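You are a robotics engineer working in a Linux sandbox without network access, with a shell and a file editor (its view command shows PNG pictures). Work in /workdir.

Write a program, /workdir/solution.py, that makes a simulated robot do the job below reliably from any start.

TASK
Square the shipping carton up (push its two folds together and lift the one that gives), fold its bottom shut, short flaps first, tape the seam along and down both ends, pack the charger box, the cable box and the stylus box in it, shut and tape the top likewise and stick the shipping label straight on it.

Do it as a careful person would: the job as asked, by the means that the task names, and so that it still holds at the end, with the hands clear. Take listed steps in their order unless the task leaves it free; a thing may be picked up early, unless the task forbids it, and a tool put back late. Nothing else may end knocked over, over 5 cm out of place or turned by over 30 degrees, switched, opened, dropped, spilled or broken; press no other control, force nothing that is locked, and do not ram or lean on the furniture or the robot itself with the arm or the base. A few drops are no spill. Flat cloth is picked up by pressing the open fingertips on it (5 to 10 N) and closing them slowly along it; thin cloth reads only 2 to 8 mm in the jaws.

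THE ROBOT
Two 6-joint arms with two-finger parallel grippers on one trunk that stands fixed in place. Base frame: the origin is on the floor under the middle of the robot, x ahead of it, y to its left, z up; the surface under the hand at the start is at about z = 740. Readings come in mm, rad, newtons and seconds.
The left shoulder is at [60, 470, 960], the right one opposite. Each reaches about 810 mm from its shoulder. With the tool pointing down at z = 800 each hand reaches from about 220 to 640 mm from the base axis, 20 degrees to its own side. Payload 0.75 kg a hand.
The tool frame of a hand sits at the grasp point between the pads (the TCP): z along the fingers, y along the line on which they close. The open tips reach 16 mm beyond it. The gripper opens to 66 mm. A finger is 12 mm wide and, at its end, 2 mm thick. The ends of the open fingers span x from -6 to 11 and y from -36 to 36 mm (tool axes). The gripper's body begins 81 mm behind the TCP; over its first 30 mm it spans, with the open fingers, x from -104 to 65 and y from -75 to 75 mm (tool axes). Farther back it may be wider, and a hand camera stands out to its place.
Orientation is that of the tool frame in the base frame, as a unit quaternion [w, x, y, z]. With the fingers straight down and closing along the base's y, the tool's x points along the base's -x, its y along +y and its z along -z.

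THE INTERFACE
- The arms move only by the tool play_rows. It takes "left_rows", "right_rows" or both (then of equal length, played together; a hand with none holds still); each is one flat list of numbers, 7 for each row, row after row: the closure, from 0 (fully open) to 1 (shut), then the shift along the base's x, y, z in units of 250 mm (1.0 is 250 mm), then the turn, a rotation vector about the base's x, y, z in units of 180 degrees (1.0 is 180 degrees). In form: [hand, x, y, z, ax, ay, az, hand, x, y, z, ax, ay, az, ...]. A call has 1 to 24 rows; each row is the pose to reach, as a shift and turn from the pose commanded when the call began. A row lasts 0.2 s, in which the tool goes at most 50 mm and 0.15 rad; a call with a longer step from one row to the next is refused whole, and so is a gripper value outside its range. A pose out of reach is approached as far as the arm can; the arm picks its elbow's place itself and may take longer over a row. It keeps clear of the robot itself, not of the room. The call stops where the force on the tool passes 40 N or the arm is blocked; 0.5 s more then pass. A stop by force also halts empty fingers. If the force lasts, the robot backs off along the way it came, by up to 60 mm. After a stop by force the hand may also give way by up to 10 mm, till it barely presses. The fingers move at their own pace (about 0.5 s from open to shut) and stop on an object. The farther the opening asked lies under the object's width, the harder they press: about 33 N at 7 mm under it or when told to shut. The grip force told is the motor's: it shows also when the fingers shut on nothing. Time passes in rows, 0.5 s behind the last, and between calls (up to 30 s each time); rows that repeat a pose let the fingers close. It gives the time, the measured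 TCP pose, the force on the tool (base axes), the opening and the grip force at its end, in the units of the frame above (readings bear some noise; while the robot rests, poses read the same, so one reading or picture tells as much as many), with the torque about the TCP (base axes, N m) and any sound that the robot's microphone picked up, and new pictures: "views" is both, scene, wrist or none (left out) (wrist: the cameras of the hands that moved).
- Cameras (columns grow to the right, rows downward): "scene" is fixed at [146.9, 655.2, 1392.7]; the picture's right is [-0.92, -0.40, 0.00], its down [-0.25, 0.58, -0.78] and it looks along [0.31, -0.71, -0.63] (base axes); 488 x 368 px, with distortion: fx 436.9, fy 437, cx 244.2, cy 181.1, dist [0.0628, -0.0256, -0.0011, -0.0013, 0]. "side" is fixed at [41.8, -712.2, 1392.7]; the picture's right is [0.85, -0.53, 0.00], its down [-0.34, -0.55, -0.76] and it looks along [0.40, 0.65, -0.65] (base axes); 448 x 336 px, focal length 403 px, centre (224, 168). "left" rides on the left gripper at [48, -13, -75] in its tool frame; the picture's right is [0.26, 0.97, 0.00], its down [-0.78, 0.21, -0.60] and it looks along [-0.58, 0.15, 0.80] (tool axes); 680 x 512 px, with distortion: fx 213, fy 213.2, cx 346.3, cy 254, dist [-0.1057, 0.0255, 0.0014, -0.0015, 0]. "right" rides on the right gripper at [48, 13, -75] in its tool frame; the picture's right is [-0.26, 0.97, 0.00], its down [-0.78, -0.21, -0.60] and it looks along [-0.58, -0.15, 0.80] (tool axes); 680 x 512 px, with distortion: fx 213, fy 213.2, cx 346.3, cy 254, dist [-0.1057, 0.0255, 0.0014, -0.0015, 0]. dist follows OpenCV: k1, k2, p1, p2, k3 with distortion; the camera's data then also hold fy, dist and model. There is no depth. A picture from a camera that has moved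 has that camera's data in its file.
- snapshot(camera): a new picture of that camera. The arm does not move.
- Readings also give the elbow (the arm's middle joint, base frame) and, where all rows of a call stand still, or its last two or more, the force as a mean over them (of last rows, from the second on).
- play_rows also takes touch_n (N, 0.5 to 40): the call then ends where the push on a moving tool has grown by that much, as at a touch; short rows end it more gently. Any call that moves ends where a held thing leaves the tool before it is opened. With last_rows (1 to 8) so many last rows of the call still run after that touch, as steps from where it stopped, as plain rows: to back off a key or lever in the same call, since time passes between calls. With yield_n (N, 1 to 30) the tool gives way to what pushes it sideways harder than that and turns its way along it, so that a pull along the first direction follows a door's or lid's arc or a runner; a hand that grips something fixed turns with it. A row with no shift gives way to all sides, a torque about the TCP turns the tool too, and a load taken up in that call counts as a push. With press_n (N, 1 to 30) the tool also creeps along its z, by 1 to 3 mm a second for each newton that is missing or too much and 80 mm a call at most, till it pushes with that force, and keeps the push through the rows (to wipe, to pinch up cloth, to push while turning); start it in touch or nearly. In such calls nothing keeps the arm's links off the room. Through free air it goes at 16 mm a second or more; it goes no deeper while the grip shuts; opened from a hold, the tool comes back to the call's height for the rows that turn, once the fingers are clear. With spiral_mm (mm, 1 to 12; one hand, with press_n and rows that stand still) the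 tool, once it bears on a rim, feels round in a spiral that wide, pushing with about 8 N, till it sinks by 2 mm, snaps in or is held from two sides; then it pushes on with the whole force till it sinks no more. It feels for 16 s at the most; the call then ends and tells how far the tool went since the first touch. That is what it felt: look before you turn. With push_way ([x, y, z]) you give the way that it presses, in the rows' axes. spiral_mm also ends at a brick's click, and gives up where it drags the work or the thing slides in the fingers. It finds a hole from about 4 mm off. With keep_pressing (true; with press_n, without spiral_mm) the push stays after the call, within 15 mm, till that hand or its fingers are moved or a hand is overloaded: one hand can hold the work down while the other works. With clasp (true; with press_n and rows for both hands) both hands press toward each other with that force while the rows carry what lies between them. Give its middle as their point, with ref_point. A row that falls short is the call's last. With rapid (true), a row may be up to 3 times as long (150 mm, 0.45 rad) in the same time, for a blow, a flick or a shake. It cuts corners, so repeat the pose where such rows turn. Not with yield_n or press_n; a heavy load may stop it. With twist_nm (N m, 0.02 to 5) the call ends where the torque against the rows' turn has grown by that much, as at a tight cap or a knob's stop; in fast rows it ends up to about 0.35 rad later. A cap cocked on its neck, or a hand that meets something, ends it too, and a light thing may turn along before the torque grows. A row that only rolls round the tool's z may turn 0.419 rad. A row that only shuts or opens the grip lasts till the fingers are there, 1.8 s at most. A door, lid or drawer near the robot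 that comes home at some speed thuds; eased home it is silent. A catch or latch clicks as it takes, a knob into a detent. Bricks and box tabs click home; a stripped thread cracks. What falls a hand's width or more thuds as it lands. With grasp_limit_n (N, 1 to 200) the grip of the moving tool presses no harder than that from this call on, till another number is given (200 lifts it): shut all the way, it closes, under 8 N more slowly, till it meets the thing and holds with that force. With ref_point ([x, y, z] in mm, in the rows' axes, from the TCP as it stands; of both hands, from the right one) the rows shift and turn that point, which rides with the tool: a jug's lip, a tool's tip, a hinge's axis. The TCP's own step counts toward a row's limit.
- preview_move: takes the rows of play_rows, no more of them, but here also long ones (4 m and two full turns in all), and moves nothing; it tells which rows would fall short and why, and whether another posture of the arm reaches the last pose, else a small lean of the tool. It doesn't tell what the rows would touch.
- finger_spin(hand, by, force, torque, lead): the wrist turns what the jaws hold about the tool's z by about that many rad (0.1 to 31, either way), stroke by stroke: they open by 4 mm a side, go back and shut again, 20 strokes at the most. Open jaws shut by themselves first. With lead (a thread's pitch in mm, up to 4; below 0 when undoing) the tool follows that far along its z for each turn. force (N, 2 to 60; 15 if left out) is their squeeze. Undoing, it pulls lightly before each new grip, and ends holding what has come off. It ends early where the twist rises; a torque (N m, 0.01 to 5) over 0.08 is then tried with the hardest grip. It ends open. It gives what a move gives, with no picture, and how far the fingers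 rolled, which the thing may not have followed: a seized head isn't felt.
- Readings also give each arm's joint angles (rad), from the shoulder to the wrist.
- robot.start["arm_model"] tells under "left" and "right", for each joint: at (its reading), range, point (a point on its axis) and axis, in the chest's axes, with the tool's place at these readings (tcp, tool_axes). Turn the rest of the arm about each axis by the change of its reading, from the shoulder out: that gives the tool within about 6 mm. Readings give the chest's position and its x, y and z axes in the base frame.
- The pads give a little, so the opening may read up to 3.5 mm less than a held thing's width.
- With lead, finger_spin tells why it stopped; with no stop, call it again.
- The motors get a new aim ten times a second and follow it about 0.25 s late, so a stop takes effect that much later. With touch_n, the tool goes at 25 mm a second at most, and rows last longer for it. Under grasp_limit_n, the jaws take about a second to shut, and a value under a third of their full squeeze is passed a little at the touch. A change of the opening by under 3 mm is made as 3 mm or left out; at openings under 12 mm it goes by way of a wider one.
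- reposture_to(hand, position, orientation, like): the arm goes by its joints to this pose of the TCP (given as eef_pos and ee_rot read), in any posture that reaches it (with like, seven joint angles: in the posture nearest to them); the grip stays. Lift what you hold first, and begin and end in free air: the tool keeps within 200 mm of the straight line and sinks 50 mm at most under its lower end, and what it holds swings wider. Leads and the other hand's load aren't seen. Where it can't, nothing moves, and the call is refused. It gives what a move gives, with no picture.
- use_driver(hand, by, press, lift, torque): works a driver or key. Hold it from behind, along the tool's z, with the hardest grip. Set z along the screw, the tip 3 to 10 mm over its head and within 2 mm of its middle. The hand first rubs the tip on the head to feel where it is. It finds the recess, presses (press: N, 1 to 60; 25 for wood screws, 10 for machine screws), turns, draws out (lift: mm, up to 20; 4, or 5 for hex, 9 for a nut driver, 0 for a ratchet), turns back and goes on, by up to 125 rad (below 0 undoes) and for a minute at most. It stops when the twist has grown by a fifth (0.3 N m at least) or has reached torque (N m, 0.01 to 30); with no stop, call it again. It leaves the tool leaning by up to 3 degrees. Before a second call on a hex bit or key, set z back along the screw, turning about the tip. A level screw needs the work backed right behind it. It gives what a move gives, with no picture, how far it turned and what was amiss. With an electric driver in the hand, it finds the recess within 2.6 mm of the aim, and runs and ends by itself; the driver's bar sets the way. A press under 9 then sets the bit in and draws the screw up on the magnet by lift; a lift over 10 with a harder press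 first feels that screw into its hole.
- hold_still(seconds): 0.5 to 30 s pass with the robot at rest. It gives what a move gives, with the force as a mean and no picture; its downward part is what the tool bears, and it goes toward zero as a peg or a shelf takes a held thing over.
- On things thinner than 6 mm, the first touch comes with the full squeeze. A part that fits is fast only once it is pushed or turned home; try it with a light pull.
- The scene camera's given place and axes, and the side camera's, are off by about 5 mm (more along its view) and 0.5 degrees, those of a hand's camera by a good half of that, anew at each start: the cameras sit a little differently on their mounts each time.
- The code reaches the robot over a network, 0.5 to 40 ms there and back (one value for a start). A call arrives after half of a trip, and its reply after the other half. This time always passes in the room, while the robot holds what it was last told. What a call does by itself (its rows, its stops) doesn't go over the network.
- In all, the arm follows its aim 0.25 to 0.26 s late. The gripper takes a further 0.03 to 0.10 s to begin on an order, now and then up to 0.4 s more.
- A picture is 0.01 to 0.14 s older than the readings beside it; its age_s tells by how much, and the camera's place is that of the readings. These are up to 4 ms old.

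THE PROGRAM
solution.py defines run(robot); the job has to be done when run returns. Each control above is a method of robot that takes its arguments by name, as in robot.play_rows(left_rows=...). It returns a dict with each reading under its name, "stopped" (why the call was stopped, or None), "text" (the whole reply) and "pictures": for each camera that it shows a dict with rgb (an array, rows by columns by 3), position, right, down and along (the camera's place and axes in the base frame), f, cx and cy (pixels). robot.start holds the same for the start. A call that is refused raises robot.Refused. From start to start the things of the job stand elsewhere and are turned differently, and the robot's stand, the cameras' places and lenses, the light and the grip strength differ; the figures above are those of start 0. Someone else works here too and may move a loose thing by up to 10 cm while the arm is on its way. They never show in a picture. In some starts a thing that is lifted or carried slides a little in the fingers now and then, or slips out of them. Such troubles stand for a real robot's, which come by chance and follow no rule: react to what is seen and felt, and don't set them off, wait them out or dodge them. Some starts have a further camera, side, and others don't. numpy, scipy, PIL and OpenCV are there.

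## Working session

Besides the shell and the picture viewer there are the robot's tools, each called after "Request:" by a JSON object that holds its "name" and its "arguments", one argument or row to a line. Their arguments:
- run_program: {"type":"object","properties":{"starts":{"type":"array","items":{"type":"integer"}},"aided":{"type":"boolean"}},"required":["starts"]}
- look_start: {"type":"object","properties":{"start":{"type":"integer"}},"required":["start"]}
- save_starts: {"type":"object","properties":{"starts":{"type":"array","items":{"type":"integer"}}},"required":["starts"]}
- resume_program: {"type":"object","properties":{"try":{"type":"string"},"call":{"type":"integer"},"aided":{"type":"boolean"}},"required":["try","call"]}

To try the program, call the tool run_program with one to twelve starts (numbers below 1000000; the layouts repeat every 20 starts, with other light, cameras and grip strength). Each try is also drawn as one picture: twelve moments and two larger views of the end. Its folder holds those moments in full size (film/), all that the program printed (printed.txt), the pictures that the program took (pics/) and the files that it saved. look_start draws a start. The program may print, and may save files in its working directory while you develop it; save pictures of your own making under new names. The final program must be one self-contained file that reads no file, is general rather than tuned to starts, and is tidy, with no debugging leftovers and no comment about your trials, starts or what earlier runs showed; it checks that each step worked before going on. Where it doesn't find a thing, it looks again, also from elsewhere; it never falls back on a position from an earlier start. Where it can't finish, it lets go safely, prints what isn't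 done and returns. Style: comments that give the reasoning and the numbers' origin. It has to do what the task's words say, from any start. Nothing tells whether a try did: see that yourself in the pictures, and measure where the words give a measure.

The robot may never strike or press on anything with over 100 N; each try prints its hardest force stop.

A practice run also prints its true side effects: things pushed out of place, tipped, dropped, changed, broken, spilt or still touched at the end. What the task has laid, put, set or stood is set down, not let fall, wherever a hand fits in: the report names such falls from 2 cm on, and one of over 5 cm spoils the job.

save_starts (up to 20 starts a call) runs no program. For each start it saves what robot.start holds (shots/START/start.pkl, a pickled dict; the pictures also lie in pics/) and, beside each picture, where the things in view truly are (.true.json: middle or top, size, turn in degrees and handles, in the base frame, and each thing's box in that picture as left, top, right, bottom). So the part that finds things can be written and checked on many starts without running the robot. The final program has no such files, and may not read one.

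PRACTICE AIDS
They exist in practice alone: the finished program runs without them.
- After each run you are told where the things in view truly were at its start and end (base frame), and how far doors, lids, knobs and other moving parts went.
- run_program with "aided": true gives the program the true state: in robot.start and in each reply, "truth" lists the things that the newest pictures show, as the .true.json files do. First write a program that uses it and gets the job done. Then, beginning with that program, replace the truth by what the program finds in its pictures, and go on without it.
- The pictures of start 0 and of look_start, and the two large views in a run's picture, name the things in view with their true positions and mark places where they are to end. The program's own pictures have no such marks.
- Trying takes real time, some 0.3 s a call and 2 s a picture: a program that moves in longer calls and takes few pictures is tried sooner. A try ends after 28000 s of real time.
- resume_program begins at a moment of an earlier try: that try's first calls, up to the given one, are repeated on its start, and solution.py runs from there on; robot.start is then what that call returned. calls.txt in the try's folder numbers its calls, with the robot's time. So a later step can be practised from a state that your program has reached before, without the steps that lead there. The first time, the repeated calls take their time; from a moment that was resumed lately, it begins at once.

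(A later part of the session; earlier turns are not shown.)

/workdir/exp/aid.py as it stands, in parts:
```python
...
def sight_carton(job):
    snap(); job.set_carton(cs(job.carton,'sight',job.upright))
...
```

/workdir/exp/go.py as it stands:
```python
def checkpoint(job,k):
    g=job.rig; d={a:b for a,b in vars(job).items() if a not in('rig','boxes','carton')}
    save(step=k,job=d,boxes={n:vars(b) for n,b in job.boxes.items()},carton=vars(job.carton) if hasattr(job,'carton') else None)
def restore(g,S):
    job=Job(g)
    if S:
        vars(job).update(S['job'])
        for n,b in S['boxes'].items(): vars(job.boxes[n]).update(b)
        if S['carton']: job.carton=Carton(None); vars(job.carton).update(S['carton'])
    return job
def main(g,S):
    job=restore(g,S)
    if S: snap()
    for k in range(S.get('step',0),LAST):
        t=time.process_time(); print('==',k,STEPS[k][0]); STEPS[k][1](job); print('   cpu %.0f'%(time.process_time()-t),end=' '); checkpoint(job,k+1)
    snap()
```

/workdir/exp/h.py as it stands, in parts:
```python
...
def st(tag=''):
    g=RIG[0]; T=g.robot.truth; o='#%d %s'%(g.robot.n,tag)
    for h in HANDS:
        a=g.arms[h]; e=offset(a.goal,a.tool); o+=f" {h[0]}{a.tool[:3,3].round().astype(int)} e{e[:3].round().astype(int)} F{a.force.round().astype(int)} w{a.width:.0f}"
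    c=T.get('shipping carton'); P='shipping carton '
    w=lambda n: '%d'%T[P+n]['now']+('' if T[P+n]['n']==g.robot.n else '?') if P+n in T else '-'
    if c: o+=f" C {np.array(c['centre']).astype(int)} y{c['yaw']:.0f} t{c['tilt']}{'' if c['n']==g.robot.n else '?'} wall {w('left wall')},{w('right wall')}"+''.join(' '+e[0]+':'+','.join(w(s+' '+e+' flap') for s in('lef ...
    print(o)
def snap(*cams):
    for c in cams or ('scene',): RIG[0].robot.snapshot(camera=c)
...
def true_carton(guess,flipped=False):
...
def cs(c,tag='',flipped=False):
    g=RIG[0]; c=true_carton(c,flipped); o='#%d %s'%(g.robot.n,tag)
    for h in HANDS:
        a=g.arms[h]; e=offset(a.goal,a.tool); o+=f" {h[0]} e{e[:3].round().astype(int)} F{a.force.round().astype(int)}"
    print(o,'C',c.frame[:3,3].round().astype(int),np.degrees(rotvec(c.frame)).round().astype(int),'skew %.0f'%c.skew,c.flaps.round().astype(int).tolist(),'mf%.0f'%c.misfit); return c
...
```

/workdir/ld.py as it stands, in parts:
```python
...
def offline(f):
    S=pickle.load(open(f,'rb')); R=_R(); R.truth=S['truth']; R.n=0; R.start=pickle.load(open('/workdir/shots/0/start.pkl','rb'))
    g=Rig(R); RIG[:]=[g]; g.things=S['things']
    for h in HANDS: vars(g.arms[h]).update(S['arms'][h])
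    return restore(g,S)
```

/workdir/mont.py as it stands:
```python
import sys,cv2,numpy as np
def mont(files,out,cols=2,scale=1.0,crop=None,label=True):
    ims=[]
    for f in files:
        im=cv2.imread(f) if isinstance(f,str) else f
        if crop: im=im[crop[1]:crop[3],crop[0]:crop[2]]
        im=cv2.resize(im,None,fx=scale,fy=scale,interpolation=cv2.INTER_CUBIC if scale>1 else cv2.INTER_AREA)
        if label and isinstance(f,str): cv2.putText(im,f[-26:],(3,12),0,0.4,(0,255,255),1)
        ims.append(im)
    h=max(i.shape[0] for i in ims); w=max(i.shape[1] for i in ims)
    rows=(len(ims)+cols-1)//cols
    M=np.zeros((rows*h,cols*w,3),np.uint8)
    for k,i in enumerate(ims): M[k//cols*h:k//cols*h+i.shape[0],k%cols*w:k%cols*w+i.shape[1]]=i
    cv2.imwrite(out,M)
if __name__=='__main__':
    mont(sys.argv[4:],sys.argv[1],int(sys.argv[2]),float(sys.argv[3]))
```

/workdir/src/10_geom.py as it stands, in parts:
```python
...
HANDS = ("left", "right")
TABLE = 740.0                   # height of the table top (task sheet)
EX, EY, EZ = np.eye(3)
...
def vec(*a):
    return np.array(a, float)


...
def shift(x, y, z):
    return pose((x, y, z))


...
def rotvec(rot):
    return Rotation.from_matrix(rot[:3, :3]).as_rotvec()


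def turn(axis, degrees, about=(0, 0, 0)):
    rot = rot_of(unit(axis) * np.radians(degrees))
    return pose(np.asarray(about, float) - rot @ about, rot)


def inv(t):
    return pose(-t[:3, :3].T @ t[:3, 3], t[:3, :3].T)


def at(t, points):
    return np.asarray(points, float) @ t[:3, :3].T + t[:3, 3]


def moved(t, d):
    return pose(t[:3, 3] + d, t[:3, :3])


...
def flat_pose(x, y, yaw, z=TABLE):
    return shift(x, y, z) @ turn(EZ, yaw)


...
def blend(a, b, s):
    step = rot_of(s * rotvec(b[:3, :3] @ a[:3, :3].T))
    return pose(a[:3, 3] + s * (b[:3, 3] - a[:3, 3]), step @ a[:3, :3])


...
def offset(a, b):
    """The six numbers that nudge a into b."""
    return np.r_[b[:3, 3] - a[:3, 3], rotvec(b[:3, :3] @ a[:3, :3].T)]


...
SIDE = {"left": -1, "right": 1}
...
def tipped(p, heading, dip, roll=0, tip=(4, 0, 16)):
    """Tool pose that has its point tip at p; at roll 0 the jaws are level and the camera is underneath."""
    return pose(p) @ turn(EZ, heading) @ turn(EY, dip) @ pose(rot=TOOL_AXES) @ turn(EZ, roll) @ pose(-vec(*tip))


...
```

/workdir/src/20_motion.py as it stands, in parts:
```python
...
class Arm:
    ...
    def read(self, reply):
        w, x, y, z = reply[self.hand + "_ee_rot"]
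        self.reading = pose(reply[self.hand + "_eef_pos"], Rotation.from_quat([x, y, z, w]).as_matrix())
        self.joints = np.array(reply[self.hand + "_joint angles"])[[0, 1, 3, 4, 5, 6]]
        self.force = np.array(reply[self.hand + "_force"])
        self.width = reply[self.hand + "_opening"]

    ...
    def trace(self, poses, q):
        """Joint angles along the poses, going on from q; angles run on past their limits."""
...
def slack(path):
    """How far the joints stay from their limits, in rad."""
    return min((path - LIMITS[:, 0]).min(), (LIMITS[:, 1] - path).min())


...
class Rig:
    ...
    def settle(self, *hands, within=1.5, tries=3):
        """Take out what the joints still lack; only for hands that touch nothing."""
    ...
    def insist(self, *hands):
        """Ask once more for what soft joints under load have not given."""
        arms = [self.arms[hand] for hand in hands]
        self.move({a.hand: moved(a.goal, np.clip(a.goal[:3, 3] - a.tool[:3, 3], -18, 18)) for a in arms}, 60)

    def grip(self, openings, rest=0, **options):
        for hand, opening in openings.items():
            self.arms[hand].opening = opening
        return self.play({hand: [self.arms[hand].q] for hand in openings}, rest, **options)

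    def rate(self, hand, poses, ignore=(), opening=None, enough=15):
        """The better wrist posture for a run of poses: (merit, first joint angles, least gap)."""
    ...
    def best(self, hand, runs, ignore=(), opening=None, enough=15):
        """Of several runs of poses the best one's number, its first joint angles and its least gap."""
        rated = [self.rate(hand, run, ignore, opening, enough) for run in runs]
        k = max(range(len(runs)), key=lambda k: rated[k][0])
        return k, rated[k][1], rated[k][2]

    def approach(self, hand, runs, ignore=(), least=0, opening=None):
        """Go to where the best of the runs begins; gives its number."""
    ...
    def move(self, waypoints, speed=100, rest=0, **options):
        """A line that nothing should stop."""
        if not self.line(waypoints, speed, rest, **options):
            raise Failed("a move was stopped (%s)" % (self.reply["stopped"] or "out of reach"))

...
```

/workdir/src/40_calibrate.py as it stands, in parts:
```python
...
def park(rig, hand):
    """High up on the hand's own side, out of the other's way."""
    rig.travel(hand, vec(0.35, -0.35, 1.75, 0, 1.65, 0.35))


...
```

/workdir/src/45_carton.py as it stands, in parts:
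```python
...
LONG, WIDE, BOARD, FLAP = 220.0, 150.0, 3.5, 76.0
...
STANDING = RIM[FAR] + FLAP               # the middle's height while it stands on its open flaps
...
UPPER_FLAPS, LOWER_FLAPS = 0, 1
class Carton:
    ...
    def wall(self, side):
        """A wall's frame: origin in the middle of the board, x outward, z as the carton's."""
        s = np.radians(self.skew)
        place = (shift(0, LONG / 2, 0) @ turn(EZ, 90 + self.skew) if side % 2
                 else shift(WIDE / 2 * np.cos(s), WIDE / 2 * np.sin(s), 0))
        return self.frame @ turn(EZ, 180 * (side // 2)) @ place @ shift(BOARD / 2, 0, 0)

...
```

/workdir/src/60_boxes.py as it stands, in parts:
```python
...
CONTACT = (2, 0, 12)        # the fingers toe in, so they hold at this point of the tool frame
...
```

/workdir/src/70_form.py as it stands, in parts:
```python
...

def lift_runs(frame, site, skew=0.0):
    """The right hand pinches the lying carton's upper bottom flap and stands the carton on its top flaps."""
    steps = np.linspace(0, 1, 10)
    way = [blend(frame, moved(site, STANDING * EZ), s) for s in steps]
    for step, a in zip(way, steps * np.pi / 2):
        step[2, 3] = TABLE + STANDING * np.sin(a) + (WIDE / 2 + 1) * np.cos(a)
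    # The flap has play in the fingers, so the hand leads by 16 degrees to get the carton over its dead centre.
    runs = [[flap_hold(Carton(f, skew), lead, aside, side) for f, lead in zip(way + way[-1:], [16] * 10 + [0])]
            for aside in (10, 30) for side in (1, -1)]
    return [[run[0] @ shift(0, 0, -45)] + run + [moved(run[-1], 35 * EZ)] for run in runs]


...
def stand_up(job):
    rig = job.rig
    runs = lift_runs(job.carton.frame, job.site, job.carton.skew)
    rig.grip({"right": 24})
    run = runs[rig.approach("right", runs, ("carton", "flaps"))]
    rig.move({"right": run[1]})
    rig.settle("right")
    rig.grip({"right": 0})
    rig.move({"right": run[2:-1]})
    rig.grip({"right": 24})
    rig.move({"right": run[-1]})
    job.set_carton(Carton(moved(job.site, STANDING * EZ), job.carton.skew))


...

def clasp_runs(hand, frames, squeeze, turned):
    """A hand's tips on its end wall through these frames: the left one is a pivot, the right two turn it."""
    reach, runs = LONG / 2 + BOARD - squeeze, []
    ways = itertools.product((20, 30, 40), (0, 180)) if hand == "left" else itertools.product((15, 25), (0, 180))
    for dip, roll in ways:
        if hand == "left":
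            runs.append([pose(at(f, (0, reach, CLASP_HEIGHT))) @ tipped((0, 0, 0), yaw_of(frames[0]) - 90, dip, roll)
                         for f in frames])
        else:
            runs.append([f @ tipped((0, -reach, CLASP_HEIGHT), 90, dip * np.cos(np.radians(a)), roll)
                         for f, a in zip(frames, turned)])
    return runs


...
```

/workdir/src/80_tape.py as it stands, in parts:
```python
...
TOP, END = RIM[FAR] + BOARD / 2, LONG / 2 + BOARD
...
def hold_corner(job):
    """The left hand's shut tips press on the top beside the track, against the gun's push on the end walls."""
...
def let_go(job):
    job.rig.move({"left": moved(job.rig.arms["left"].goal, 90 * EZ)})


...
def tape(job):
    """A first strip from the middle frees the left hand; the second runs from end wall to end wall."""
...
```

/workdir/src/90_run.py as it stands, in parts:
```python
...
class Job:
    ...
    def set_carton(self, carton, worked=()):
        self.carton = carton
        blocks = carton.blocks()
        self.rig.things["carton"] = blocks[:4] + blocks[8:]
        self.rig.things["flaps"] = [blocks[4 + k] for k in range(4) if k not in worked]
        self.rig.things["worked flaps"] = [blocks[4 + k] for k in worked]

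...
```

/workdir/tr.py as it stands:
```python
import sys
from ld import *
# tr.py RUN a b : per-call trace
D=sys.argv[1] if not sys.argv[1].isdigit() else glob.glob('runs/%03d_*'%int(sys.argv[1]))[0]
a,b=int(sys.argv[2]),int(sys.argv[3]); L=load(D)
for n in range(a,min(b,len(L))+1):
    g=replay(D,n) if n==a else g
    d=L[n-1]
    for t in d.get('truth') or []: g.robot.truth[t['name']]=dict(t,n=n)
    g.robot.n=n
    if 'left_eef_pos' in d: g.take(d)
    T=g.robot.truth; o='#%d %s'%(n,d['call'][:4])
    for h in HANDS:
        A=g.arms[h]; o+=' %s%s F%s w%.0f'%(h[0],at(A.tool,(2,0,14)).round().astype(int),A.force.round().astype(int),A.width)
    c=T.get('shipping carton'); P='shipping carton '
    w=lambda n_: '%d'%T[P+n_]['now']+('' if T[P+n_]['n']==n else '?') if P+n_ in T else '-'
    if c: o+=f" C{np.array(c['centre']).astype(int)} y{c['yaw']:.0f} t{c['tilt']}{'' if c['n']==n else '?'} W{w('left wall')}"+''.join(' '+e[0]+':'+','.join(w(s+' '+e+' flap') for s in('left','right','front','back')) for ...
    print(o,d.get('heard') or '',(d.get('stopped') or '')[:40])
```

View /workdir/v/a.png

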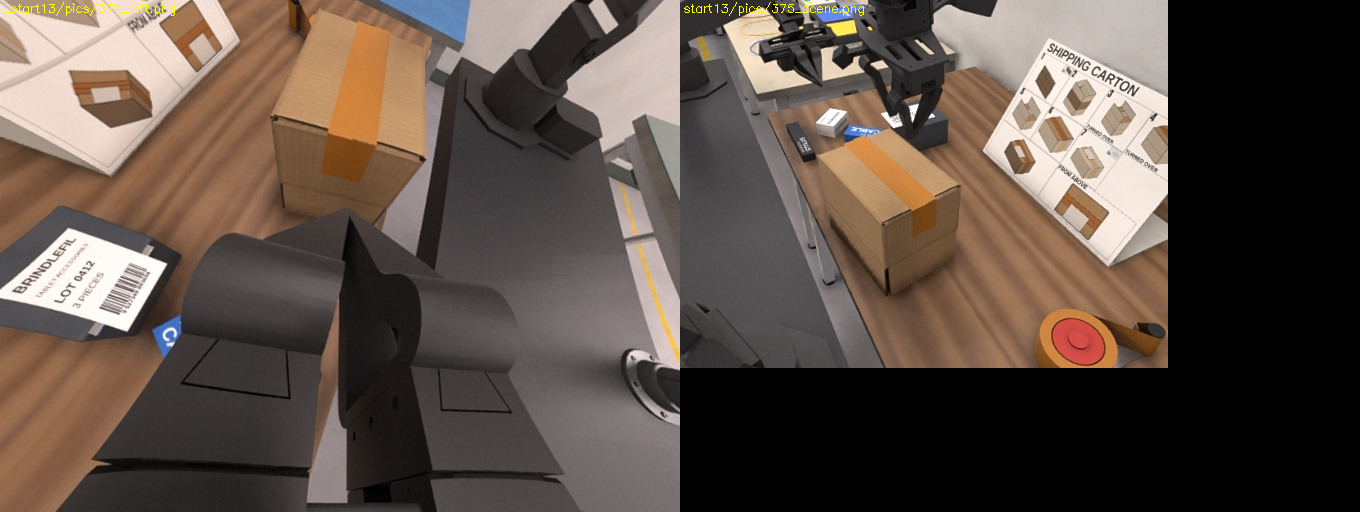

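View /workdir/runs/066_start13/film.png

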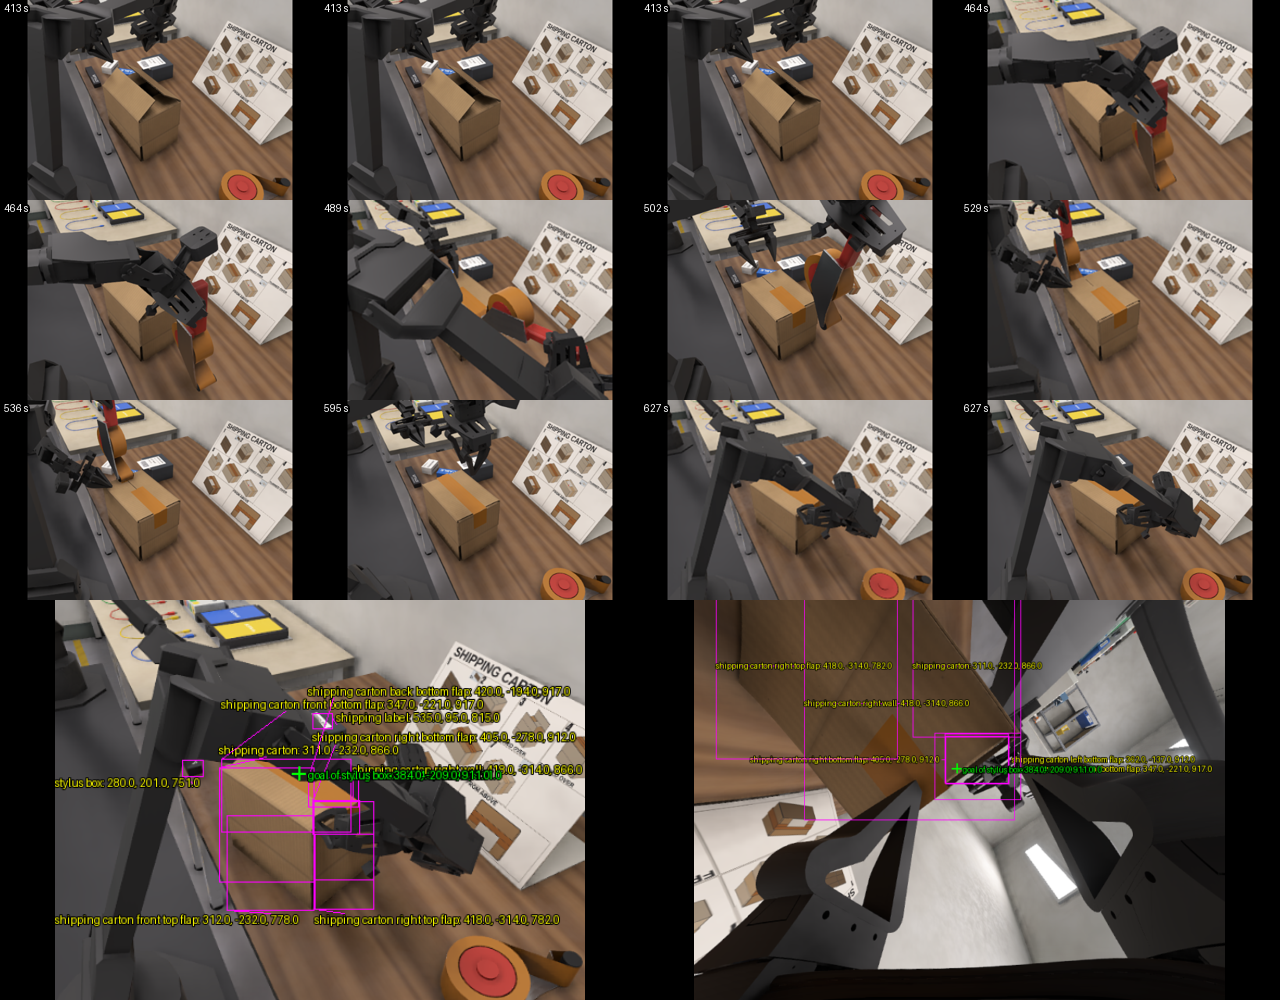

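```bash
cd /workdir && python3 tr.py 66 111 118; sed -n 1,200p runs/066_start13/calls.txt | tail -1; cat exp/e18.py | head -40
```

```text
#111 play l[321 -62 857] F[ 2 -1  5] w0 r[ 370 -368  850] F[0 2 4] w66 C[ 271 -226  866] y-81 t90 W91 b:91,92,90,90 t:0,0,0,0?  
#112 play l[325 -61 854] F[ 1 -3  4] w0 r[ 370 -368  850] F[0 1 2] w66 C[ 271 -226  866] y-81 t90 W91 b:91,92,90,90 t:0,0,0?,0  
#113 play l[ 331 -100  854] F[-8 16  4] w0 r[ 366 -331  850] F[11 -6 -7] w66 C[ 271 -225  866] y-83 t90 W91 b:91,92,90,90 t:0,0,0?,0  
#114 play l[ 342 -100  842] F[-11  36   5] w0 r[ 371 -332  849] F[ 14 -23  -6] w66 C[ 271 -225  867] y-84 t90 W91 b:91,92,90,90 t:0,0,0?,0  
#115 play l[ 345 -100  877] F[  6   9 -10] w0 r[ 370 -332  889] F[  6 -20  -6] w66 C[ 270 -226  871] y-84 t90 W91 b:91,92,90,90 t:0,0,0?,0  
#116 play l[363 -98 895] F[-2 20 -5] w0 r[ 385 -326  897] F[-10 -16   7] w66 C[ 290 -213  876] y-91 t90 W91 b:91,92,90,90 t:0,0,-1,0?  
#117 play l[ 355 -103  917] F[ 3  7 -3] w0 r[ 387 -328  910] F[  1 -18  -9] w66 C[ 302 -229  880] y-78 t80 W91 b:91,92,90,90 t:0,0,-1?,1  
#118 play l[ 343 -105  920] F[-2  3  2] w0 r[ 381 -328  921] F[-12   2   1] w66 C[ 311 -232  866] y-72 t90 W91 b:91,92,90,90 t:0,0,1,1?  stopped in row 10 (left hand): the force
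200 360.2 s play_rows
def main(g,S):
    snap('scene'); c=Carton(None); vars(c).update(S['c'])
    end=flat_pose(370,-130,0,TABLE+126.5)
    def tip(k):
        F=blend(c.frame,end,k); t=np.radians(90*k); F[2,3]=TABLE+126.5*np.sin(t)+76*np.cos(t); return F
    runs=[]
    for dip in(35,45,55):
        for sg in(1,-1):
            f=c.flap(RIGHT); d=np.radians(dip); z=-f[:3,2]*np.cos(d)-f[:3,1]*np.sin(d)
            G=aim(at(f,(0,0,55)),z,sg*f[:3,0])@shift(-2,0,-12)
            r=[G@shift(0,0,-60)]+[tip(k/9)@inv(c.frame)@G for k in range(10)]
            runs.append(r+[moved(r[-1],(0,0,50))])
    g.grip({'right':24})
    R,q=g.choose('right',runs,ignore=['carton'])
    g.travel('right',q); g.settle('right'); g.line({'right':R[1]}); g.settle('right'); c=cs(c,'at'); g.grip({'right':0}); c1=cs(c,'grip')
    g.line({'right':R[2:11]}); c1=cs(Carton(end),'up')
    g.grip({'right':24}); g.line({'right':R[-1]}); snap('scene'); c=cs(c1,'stands')
    g.things['carton']=c.blocks(); save(c=vars(c))
    g.grip({'right':0})
    def P(side,f,yaw,roll):
        F=c.flap(side,angle=f); hd=yaw_of(c.wall(side))+180+yaw
        return tipped(at(F,(BOARD/2,0,np.interp(f,(0,90,140),(55,45,35)))),hd,np.interp(f,(0,90,150),(35,55,75)),roll,(4,0,16))
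    A=list(range(-20,151,10)); runs={}
    for h,side,yaws in(('left',LEFT,(0,15)),('right',RIGHT,(0,-15))):
        runs[h],q=g.choose(h,[[P(side,f,y,r) for f in A] for y in yaws for r in(0,90,-90,180)],ignore=['carton','arm']); g.travel(h,q)
    g.settle(*HANDS)
    for top in(90,120,150):
        k=A.index(top)+1
        g.line({h:runs[h][1:k] for h in HANDS},speed=80); c1=cs(c,top)
        g.line({h:runs[h][k-1:3:-1] for h in HANDS},speed=80); c1=cs(c,'rel')
    g.line({h:moved(runs[h][3],(0,0,80)) for h in HANDS}); snap('scene','right'); c=cs(c,'end'); save(c=vars(c))
```

```bash
cd /workdir && cat > exp/x1.py <<'E'
def main(g,S):
    job=restore(g,S); snap(); rig=g; sight_carton(job)
    def rep(tag):
        c=true_carton(job.carton); F=inv(c.frame)
        print('#%d'%g.robot.n,tag,'C',c.frame[:3,3].round(),np.degrees(rotvec(c.frame)).round(),*[(h[0],at(F@g.arms[h].tool,(4,0,16)).round().tolist(),offset(g.arms[h].goal,g.arms[h].tool)[:3].round().tolist(),g.arms[h].force.round().tolist()) for h in HANDS])
    for lo,sq,z0,blocked in((0,8,-15,False),(0,14,-15,True),(66,8,-15,False)):
        F=job.carton.frame
        def P(h,s,z,dip,roll):
            k=-SIDE[h]; return moved(F@tipped((0,k*(END-s),z0),-90*k,dip,roll),z*EZ)
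        rig.grip({"left": lo, "right": 66}); W={}
        for h in HANDS:
            ways=[(d,r) for d in(15,20) for r in(0,180)]
            W[h]=ways[rig.approach(h,[[P(h,-35,0,*w),P(h,0,0,*w),P(h,0,40,*w)] for w in ways],('carton','flaps'))]
        print(W)
        g.move({h:P(h,-3,0,*W[h]) for h in HANDS},60); g.settle(*HANDS); rep('near')
        g.move({h:P(h,sq,0,*W[h]) for h in HANDS},40,blocked=blocked); rep('squeeze')
        for z in(8,16,24,40,20,0): g.move({h:P(h,sq,z,*W[h]) for h in HANDS},40); rep(z)
        g.move({h:P(h,-35,0,*W[h]) for h in HANDS},40); sight_carton(job)
E
MORE=exp/x1.py ./go 7 runs/066_start13/state_325.pkl
```

```text
(no output)
```

Request:
{"name": "resume_program", "arguments": {
  "try": "066_start13",
  "call": 325,
  "aided": true
}}

```text
start 13: the program ran to its end; ended at 629 s after 24 calls; force stops 1, the hardest at 40 N; side effects: ship carton right is still touched; ship carton left is still touched; picture: runs/067_start13/film.png
truly, at the start (base frame, mm): shipping carton middle [425.0, -175.0, 742.0], turned -90.0 degrees; charger box middle [427.0, 10.0, 758.0], turned 13.0 degrees; shipping carton inside top [380.0, -175.0, 818.0], turned -90.0 degrees; cable box middle [434.0, 150.0, 752.0], turned 140.0 degrees; stylus box middle [329.0, 128.0, 751.0], turned 106.0 degrees; shipping label middle [535.0, 95.0, 815.0], turned -90.0 degrees; shipping carton left bottom flap middle [340.0, -140.0, 748.0], turned to 0.0 degrees (shut 90.0, open 0.0); shipping carton front bottom flap middle [336.0, -175.0, 742.0], turned to 0.0 degrees (shut 90.0, open 0.0); shipping carton left wall middle [425.0, -140.0, 748.0], turned to 2.0 degrees (shut 90.0, open 0.0); shipping carton back bottom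 flap middle [336.0, -325.0, 751.0], turned to 0.0 degrees (shut 90.0, open 0.0); shipping carton back wall middle [425.0, -325.0, 751.0], turned to 178.0 degrees (shut 90.0, open 0.0); shipping carton right bottom flap middle [340.0, -360.0, 744.0], turned to -0.0 degrees (shut 90.0, open 0.0); shipping carton left top flap middle [510.0, -140.0, 748.0], turned to 0.0 degrees (shut 90.0, open 0.0); shipping carton front top flap middle [514.0, -175.0, 742.0], turned to 0.0 degrees (shut 90.0, open 0.0); shipping carton right wall middle [425.0, -360.0, 744.0], turned to 2.0 degrees (shut 90.0, open 0.0); shipping carton back top flap middle [514.0, -325.0, 751.0], turned to 0.0 degrees (shut 90.0, open 0.0)
truly, at the end (base frame, mm): shipping carton middle [276.0, -228.0, 866.0], turned -76.0 degrees; charger box middle [378.0, 238.0, 758.0], turned 44.0 degrees; cable box middle [434.0, 150.0, 752.0], turned 140.0 degrees; stylus box middle [280.0, 201.0, 751.0], turned 90.0 degrees; shipping carton right wall middle [377.0, -322.0, 866.0], turned to 87.4 degrees (shut 90.0, open 0.0); shipping carton left wall middle [325.0, -105.0, 866.0], turned to 87.4 degrees (shut 90.0, open 0.0); shipping carton left top flap middle [325.0, -105.0, 782.0], turned to 0.0 degrees (shut 90.0, open 0.0); shipping carton right bottom flap middle [370.0, -285.0, 911.0], turned to 92.7 degrees (shut 90.0, open 0.0); shipping carton right top flap middle [377.0, -322.0, 782.0], turned to -0.0 degrees (shut 90.0, open 0.0); shipping carton left bottom flap middle [332.0, -142.0, 914.0], turned to 88.8 degrees (shut 90.0, open 0.0); shipping carton back wall middle [426.0, -199.0, 866.0], turned to 92.6 degrees (shut 90.0, open 0.0); shipping carton back bottom flap middle [399.0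, -205.0, 944.0], turned to 46.3 degrees (shut 90.0, open 0.0); shipping carton back top flap middle [426.0, -199.0, 778.0], turned to 0.6 degrees (shut 90.0, open 0.0); shipping carton front bottom flap middle [305.0, -221.0, 940.0], turned to 53.3 degrees (shut 90.0, open 0.0); shipping carton front top flap middle [276.0, -228.0, 778.0], turned to 1.1 degrees (shut 90.0, open 0.0); red tape gun middle [457.0, -583.0, 769.0], turned 11.0 degrees
truly, parts that move: shipping carton left bottom flap turns from 90 (shut) to 0 (open) degrees: 0 at the start, 0 to 95.2 on the way, 88.8 at the end; shipping carton front bottom flap turns from 90 (shut) to 0 (open) degrees: 0 at the start, 0 to 90.7 on the way, 53.3 at the end; shipping carton left wall turns from 90 (shut) to 0 (open) degrees: 2 at the start, 2 to 92.4 on the way, 87.4 at the end; shipping carton back bottom flap turns from 90 (shut) to 0 (open) degrees: 0 at the start, 0 to 90.4 on the way, 46.3 at the end; shipping carton back wall turns from 90 (shut) to 0 (open) degrees: 178 at the start, 87.6 to 178 on the way, 92.6 at the end; shipping carton right bottom flap turns from 90 (shut) to 0 (open) degrees: -0 at the start, -0 to 95.5 on the way, 92.7 at the end; shipping carton left top flap turns from 90 (shut) to 0 (open) degrees: 0 at the start, 0 to 0 on the way, 0 at the end; shipping carton front top flap turns from 90 (shut) to 0 (open) degrees: 0 at the start, 0 to 1.2 on the way, 1.1 at the end
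EXC
```

```bash
cd /workdir && ./o
```

```text
runs/067_start13
#2 sight l e[ 1 -1 -2] F[ 0 -1 -7] r e[-1  2  7] F[ 2  0 -2] C [ 351 -209  866] [ 0  0 12] skew -2 [[46, 88, 54, 93], [1, 0, 1, 0]] mf1
   approach left 2 of 4 gap 70 [ 1.   0.6  1.9 -0.6 -0.7  0.4]
   approach right 2 of 4 gap 62 [-0.2  0.6  2.   1.   1.5 -2.7]
{'left': (20, 0), 'right': (20, 0)}
#10 near C [ 351. -208.  866.] [-0.  0. 12.] ('l', [-1.0, 117.0, -14.0], [-1.0, 0.0, 0.0], [-6.0, 11.0, 5.0]) ('r', [0.0, -117.0, -15.0], [0.0, 0.0, 0.0], [11.0, -3.0, -7.0])
#11 squeeze C [ 351. -210.  867.] [-1. -0. 13.] ('l', [7.0, 114.0, -27.0], [3.0, 8.0, -12.0], [-10.0, 30.0, 6.0]) ('r', [2.0, -116.0, -18.0], [6.0, -11.0, -1.0], [13.0, -18.0, -6.0])
#12 8 C [ 351. -210.  870.] [-2. -0. 13.] ('l', [10.0, 114.0, -24.0], [5.0, 8.0, -17.0], [0.0, 11.0, -9.0]) ('r', [3.0, -115.0, -15.0], [6.0, -10.0, -1.0], [13.0, -16.0, -7.0])
#13 16 C [ 351. -211.  869.] [-2. -0. 13.] ('l', [10.0, 114.0, -14.0], [6.0, 7.0, -15.0], [4.0, 5.0, -11.0]) ('r', [3.0, -115.0, -6.0], [5.0, -11.0, -1.0], [15.0, -18.0, -7.0])
#14 24 C [ 351. -211.  869.] [-1. -0. 12.] ('l', [10.0, 114.0, -5.0], [5.0, 8.0, -14.0], [4.0, 4.0, -10.0]) ('r', [2.0, -115.0, 3.0], [5.0, -11.0, -1.0], [12.0, -15.0, -7.0])
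#15 40 C [ 351. -211.  869.] [-1. -0. 13.] ('l', [9.0, 115.0, 11.0], [4.0, 8.0, -14.0], [1.0, 8.0, -9.0]) ('r', [1.0, -115.0, 18.0], [4.0, -11.0, -2.0], [8.0, -16.0, -6.0])
#16 20 C [ 351. -211.  867.] [-1.  0. 13.] ('l', [10.0, 114.0, -6.0], [5.0, 8.0, -11.0], [-5.0, 19.0, 6.0]) ('r', [-0.0, -115.0, 0.0], [3.0, -11.0, -3.0], [-3.0, -16.0, 4.0])
#17 0 C [ 351. -211.  867.] [-0. -0. 13.] ('l', [11.0, 114.0, -25.0], [6.0, 8.0, -10.0], [-9.0, 27.0, 6.0]) ('r', [2.0, -115.0, -18.0], [5.0, -11.0, -1.0], [-6.0, -16.0, 4.0])
#19 sight l e[ 0 -1  0] F[  5 -11  -8] r e[ 0  0 -1] F[-10   3   4] C [ 352 -210  866] [ 0  0 13] skew -3 [[46, 89, 53, 93], [1, 0, 1, 0]] mf1
   approach left 2 of 4 gap 64 [ 1.   0.6  1.9 -0.6 -0.6  0.3]
   approach right 2 of 4 gap 60 [-0.2  0.6  2.   1.   1.5 -2.6]
{'left': (20, 0), 'right': (20, 0)}
#23 near C [ 352. -209.  866.] [-0. -0. 13.] ('l', [-1.0, 116.0, -15.0], [-1.0, -1.0, 0.0], [-6.0, 11.0, 3.0]) ('r', [0.0, -117.0, -15.0], [0.0, -1.0, 0.0], [11.0, -2.0, -8.0])
  #24 STOP stopped in row 3 (left hand): the force on the tool passed its limit at 40 N (the readings are from after the stop); the commanded pose is now the measured one
Traceback (most recent call last):
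  File "solution.py", line 1661, in run
    try: main(g,S)
         ~~~~^^^^^
  File "solution.py", line 1735, in main
    g.move({h:P(h,sq,0,*W[h]) for h in HANDS},40,blocked=blocked); rep('squeeze')
    ~~~~~~^^^^^^^^^^^^^^^^^^^^^^^^^^^^^^^^^^^^^^^^^^^^^^^^^^^^^^^
  File "solution.py", line 456, in move
    raise Failed("a move was stopped (%s)" % (self.reply["stopped"] or "out of reach"))
<run_path>.Failed: a move was stopped (stopped in row 3 (left hand): the force on the tool passed its limit at 40 N (the readings are from after the stop); the commanded pose is now the measured one)
```

```bash
cd /workdir
python3 - <<'E'
s=open('src/70_form.py').read()
a=s.index('def clasp_runs(')
s=s[:a]+'''def tipping_runs(carton, site):
    """The right hand pinches the near lower flap by its right end and lays the carton on its far wall."""
    runs, ends = [], []
    for dip, yaw in itertools.product((25, 35), (0, -12, -24)):
        hold = tipped((-(WIDE + BOARD) / 2, 17 - LONG / 2, 32 - STANDING), 90, dip, 0, CONTACT)
        end = moved(site, vec(45, 0, WIDE / 2 + BOARD)) @ turn(EZ, yaw) @ turn(EY, 90)
        way = [blend(carton.frame, end, s) for s in np.linspace(0, 1, 10)]
        for step, a in zip(way, np.linspace(0, np.pi / 2, 10)):
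            step[2, 3] = TABLE + STANDING * np.cos(a) + (WIDE / 2 + BOARD) * np.sin(a)
        run = [step @ hold for step in way]
        runs.append([run[0] @ shift(0, 0, -45)] + run + [run[-1] @ shift(0, 0, -45)])
        ends.append(end)
    return runs, ends


def lay_down(job):
    """Only the fingers' pads hold card; their tips slide on it. So the carton is turned by a flap, in two quarter
    turns. The inner finger has to push the short flap aside, against which the left hand holds the carton."""
    rig = job.rig
    sight_carton(job)
    hold_corner(job)
    sight_carton(job)
    runs, ends = tipping_runs(job.carton, job.site)
    rig.grip({"right": 24})
    k = rig.approach("right", runs, ("carton", "flaps"))
    rig.move({"right": runs[k][1]}, 40)
    rig.insist("right"); cs(job.carton,'in')
    rig.grip({"right": 0}); cs(job.carton,'pinched')
    let_go(job)
    park(rig, "left")
    for a,b in((2,4),(4,7),(7,9),(9,11)):
        rig.move({"right": runs[k][a:b]}, 70); st('tip')
    rig.grip({"right": 20})
    rig.move({"right": runs[k][-1]})
    carton = Carton(ends[k] @ turn(EY, 180), -job.carton.skew)
    carton.flaps[LOWER_FLAPS] = 90
    job.upright = True
    job.set_carton(carton)


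def turn_over(job):
    lay_down(job)
    sight_carton(job)
    stand_up(job)
'''
s=s.replace('''def lift_runs(frame, site, skew=0.0):
    """The right hand pinches the lying carton's upper bottom flap and stands the carton on its top flaps."""''','''def lift_runs(frame, site, skew=0.0, height=STANDING):
    """The right hand pinches the lying carton's upper flap and stands the carton up, its middle at this height."""''')
s=s.replace("moved(site, STANDING * EZ), s) for s in steps]","moved(site, height * EZ), s) for s in steps]").replace("TABLE + STANDING * np.sin(a) + (WIDE / 2 + 1)","TABLE + height * np.sin(a) + (WIDE / 2 + 1)")
s=s.replace('''    rig = job.rig
    runs = lift_runs(job.carton.frame, job.site, job.carton.skew)
''','''    rig, height = job.rig, TOP if job.upright else STANDING
    runs = lift_runs(job.carton.frame, job.site, job.carton.skew, height)
''').replace('''    job.set_carton(Carton(moved(job.site, STANDING * EZ), job.carton.skew))
''','''    job.carton.frame = moved(job.site, height * EZ)
    job.set_carton(job.carton)
''')
open('src/70_form.py','w').write(s)
E
cat > /tmp/a.py <<'E'
import sys; sys.path.insert(0,'/workdir')
from ld import *
job=offline('runs/066_start13/state_325.pkl'); g=job.rig
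for x in(350,400):
    job.site=flat_pose(x,-212,10); job.set_carton(Carton(moved(job.site,STANDING*EZ)))
    runs,ends=tipping_runs(job.carton,job.site)
    for r,e in zip(runs,ends):
        m,q,gp=g.rate('right',r,('carton','flaps'),24)
        m2=g.best('right',lift_runs(e@turn(EY,180),job.site,0,TOP),('carton','flaps'),24)
        print(x,'%.0f %.0f'%(m,gp),q,'slack',q is not None and round(slack(g.arms['right'].trace(r,q)),2),'lift',m2[0],round(m2[2]) if m2[1] is not None else None)
E
python3 /tmp/a.py
```

```text
350 -inf -inf None slack False lift 1 9
350 5 8 [-0.3  0.6  2.3 -2.1 -1.2  0.2] slack 0.04 lift 1 9
350 9 8 [-0.3  0.6  2.3 -2.1 -1.2  0.2] slack 0.17 lift 1 9
350 15 26 [-0.2  0.4  2.4  1.   1.1 -2.8] slack 0.12 lift 1 9
350 15 26 [-0.2  0.4  2.4  1.   1.1 -2.8] slack 0.12 lift 1 9
350 15 26 [-0.2  0.4  2.4  1.   1.1 -2.8] slack 0.12 lift 1 9
400 10 8 [-0.2  0.6  2.1  1.   1.3 -2.8] slack 0.15 lift 1 9
400 10 8 [-0.2  0.6  2.1  1.   1.3 -2.8] slack 0.16 lift 1 18
400 10 8 [-0.2  0.6  2.1  1.   1.3 -2.8] slack 0.16 lift 1 20
400 13 26 [-0.2  0.5  2.2  1.   1.2 -2.7] slack 0.04 lift 1 9
400 19 26 [-0.2  0.5  2.2  1.   1.2 -2.7] slack 0.23 lift 1 18
400 19 26 [-0.2  0.5  2.2  1.   1.2 -2.7] slack 0.26 lift 1 20
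```

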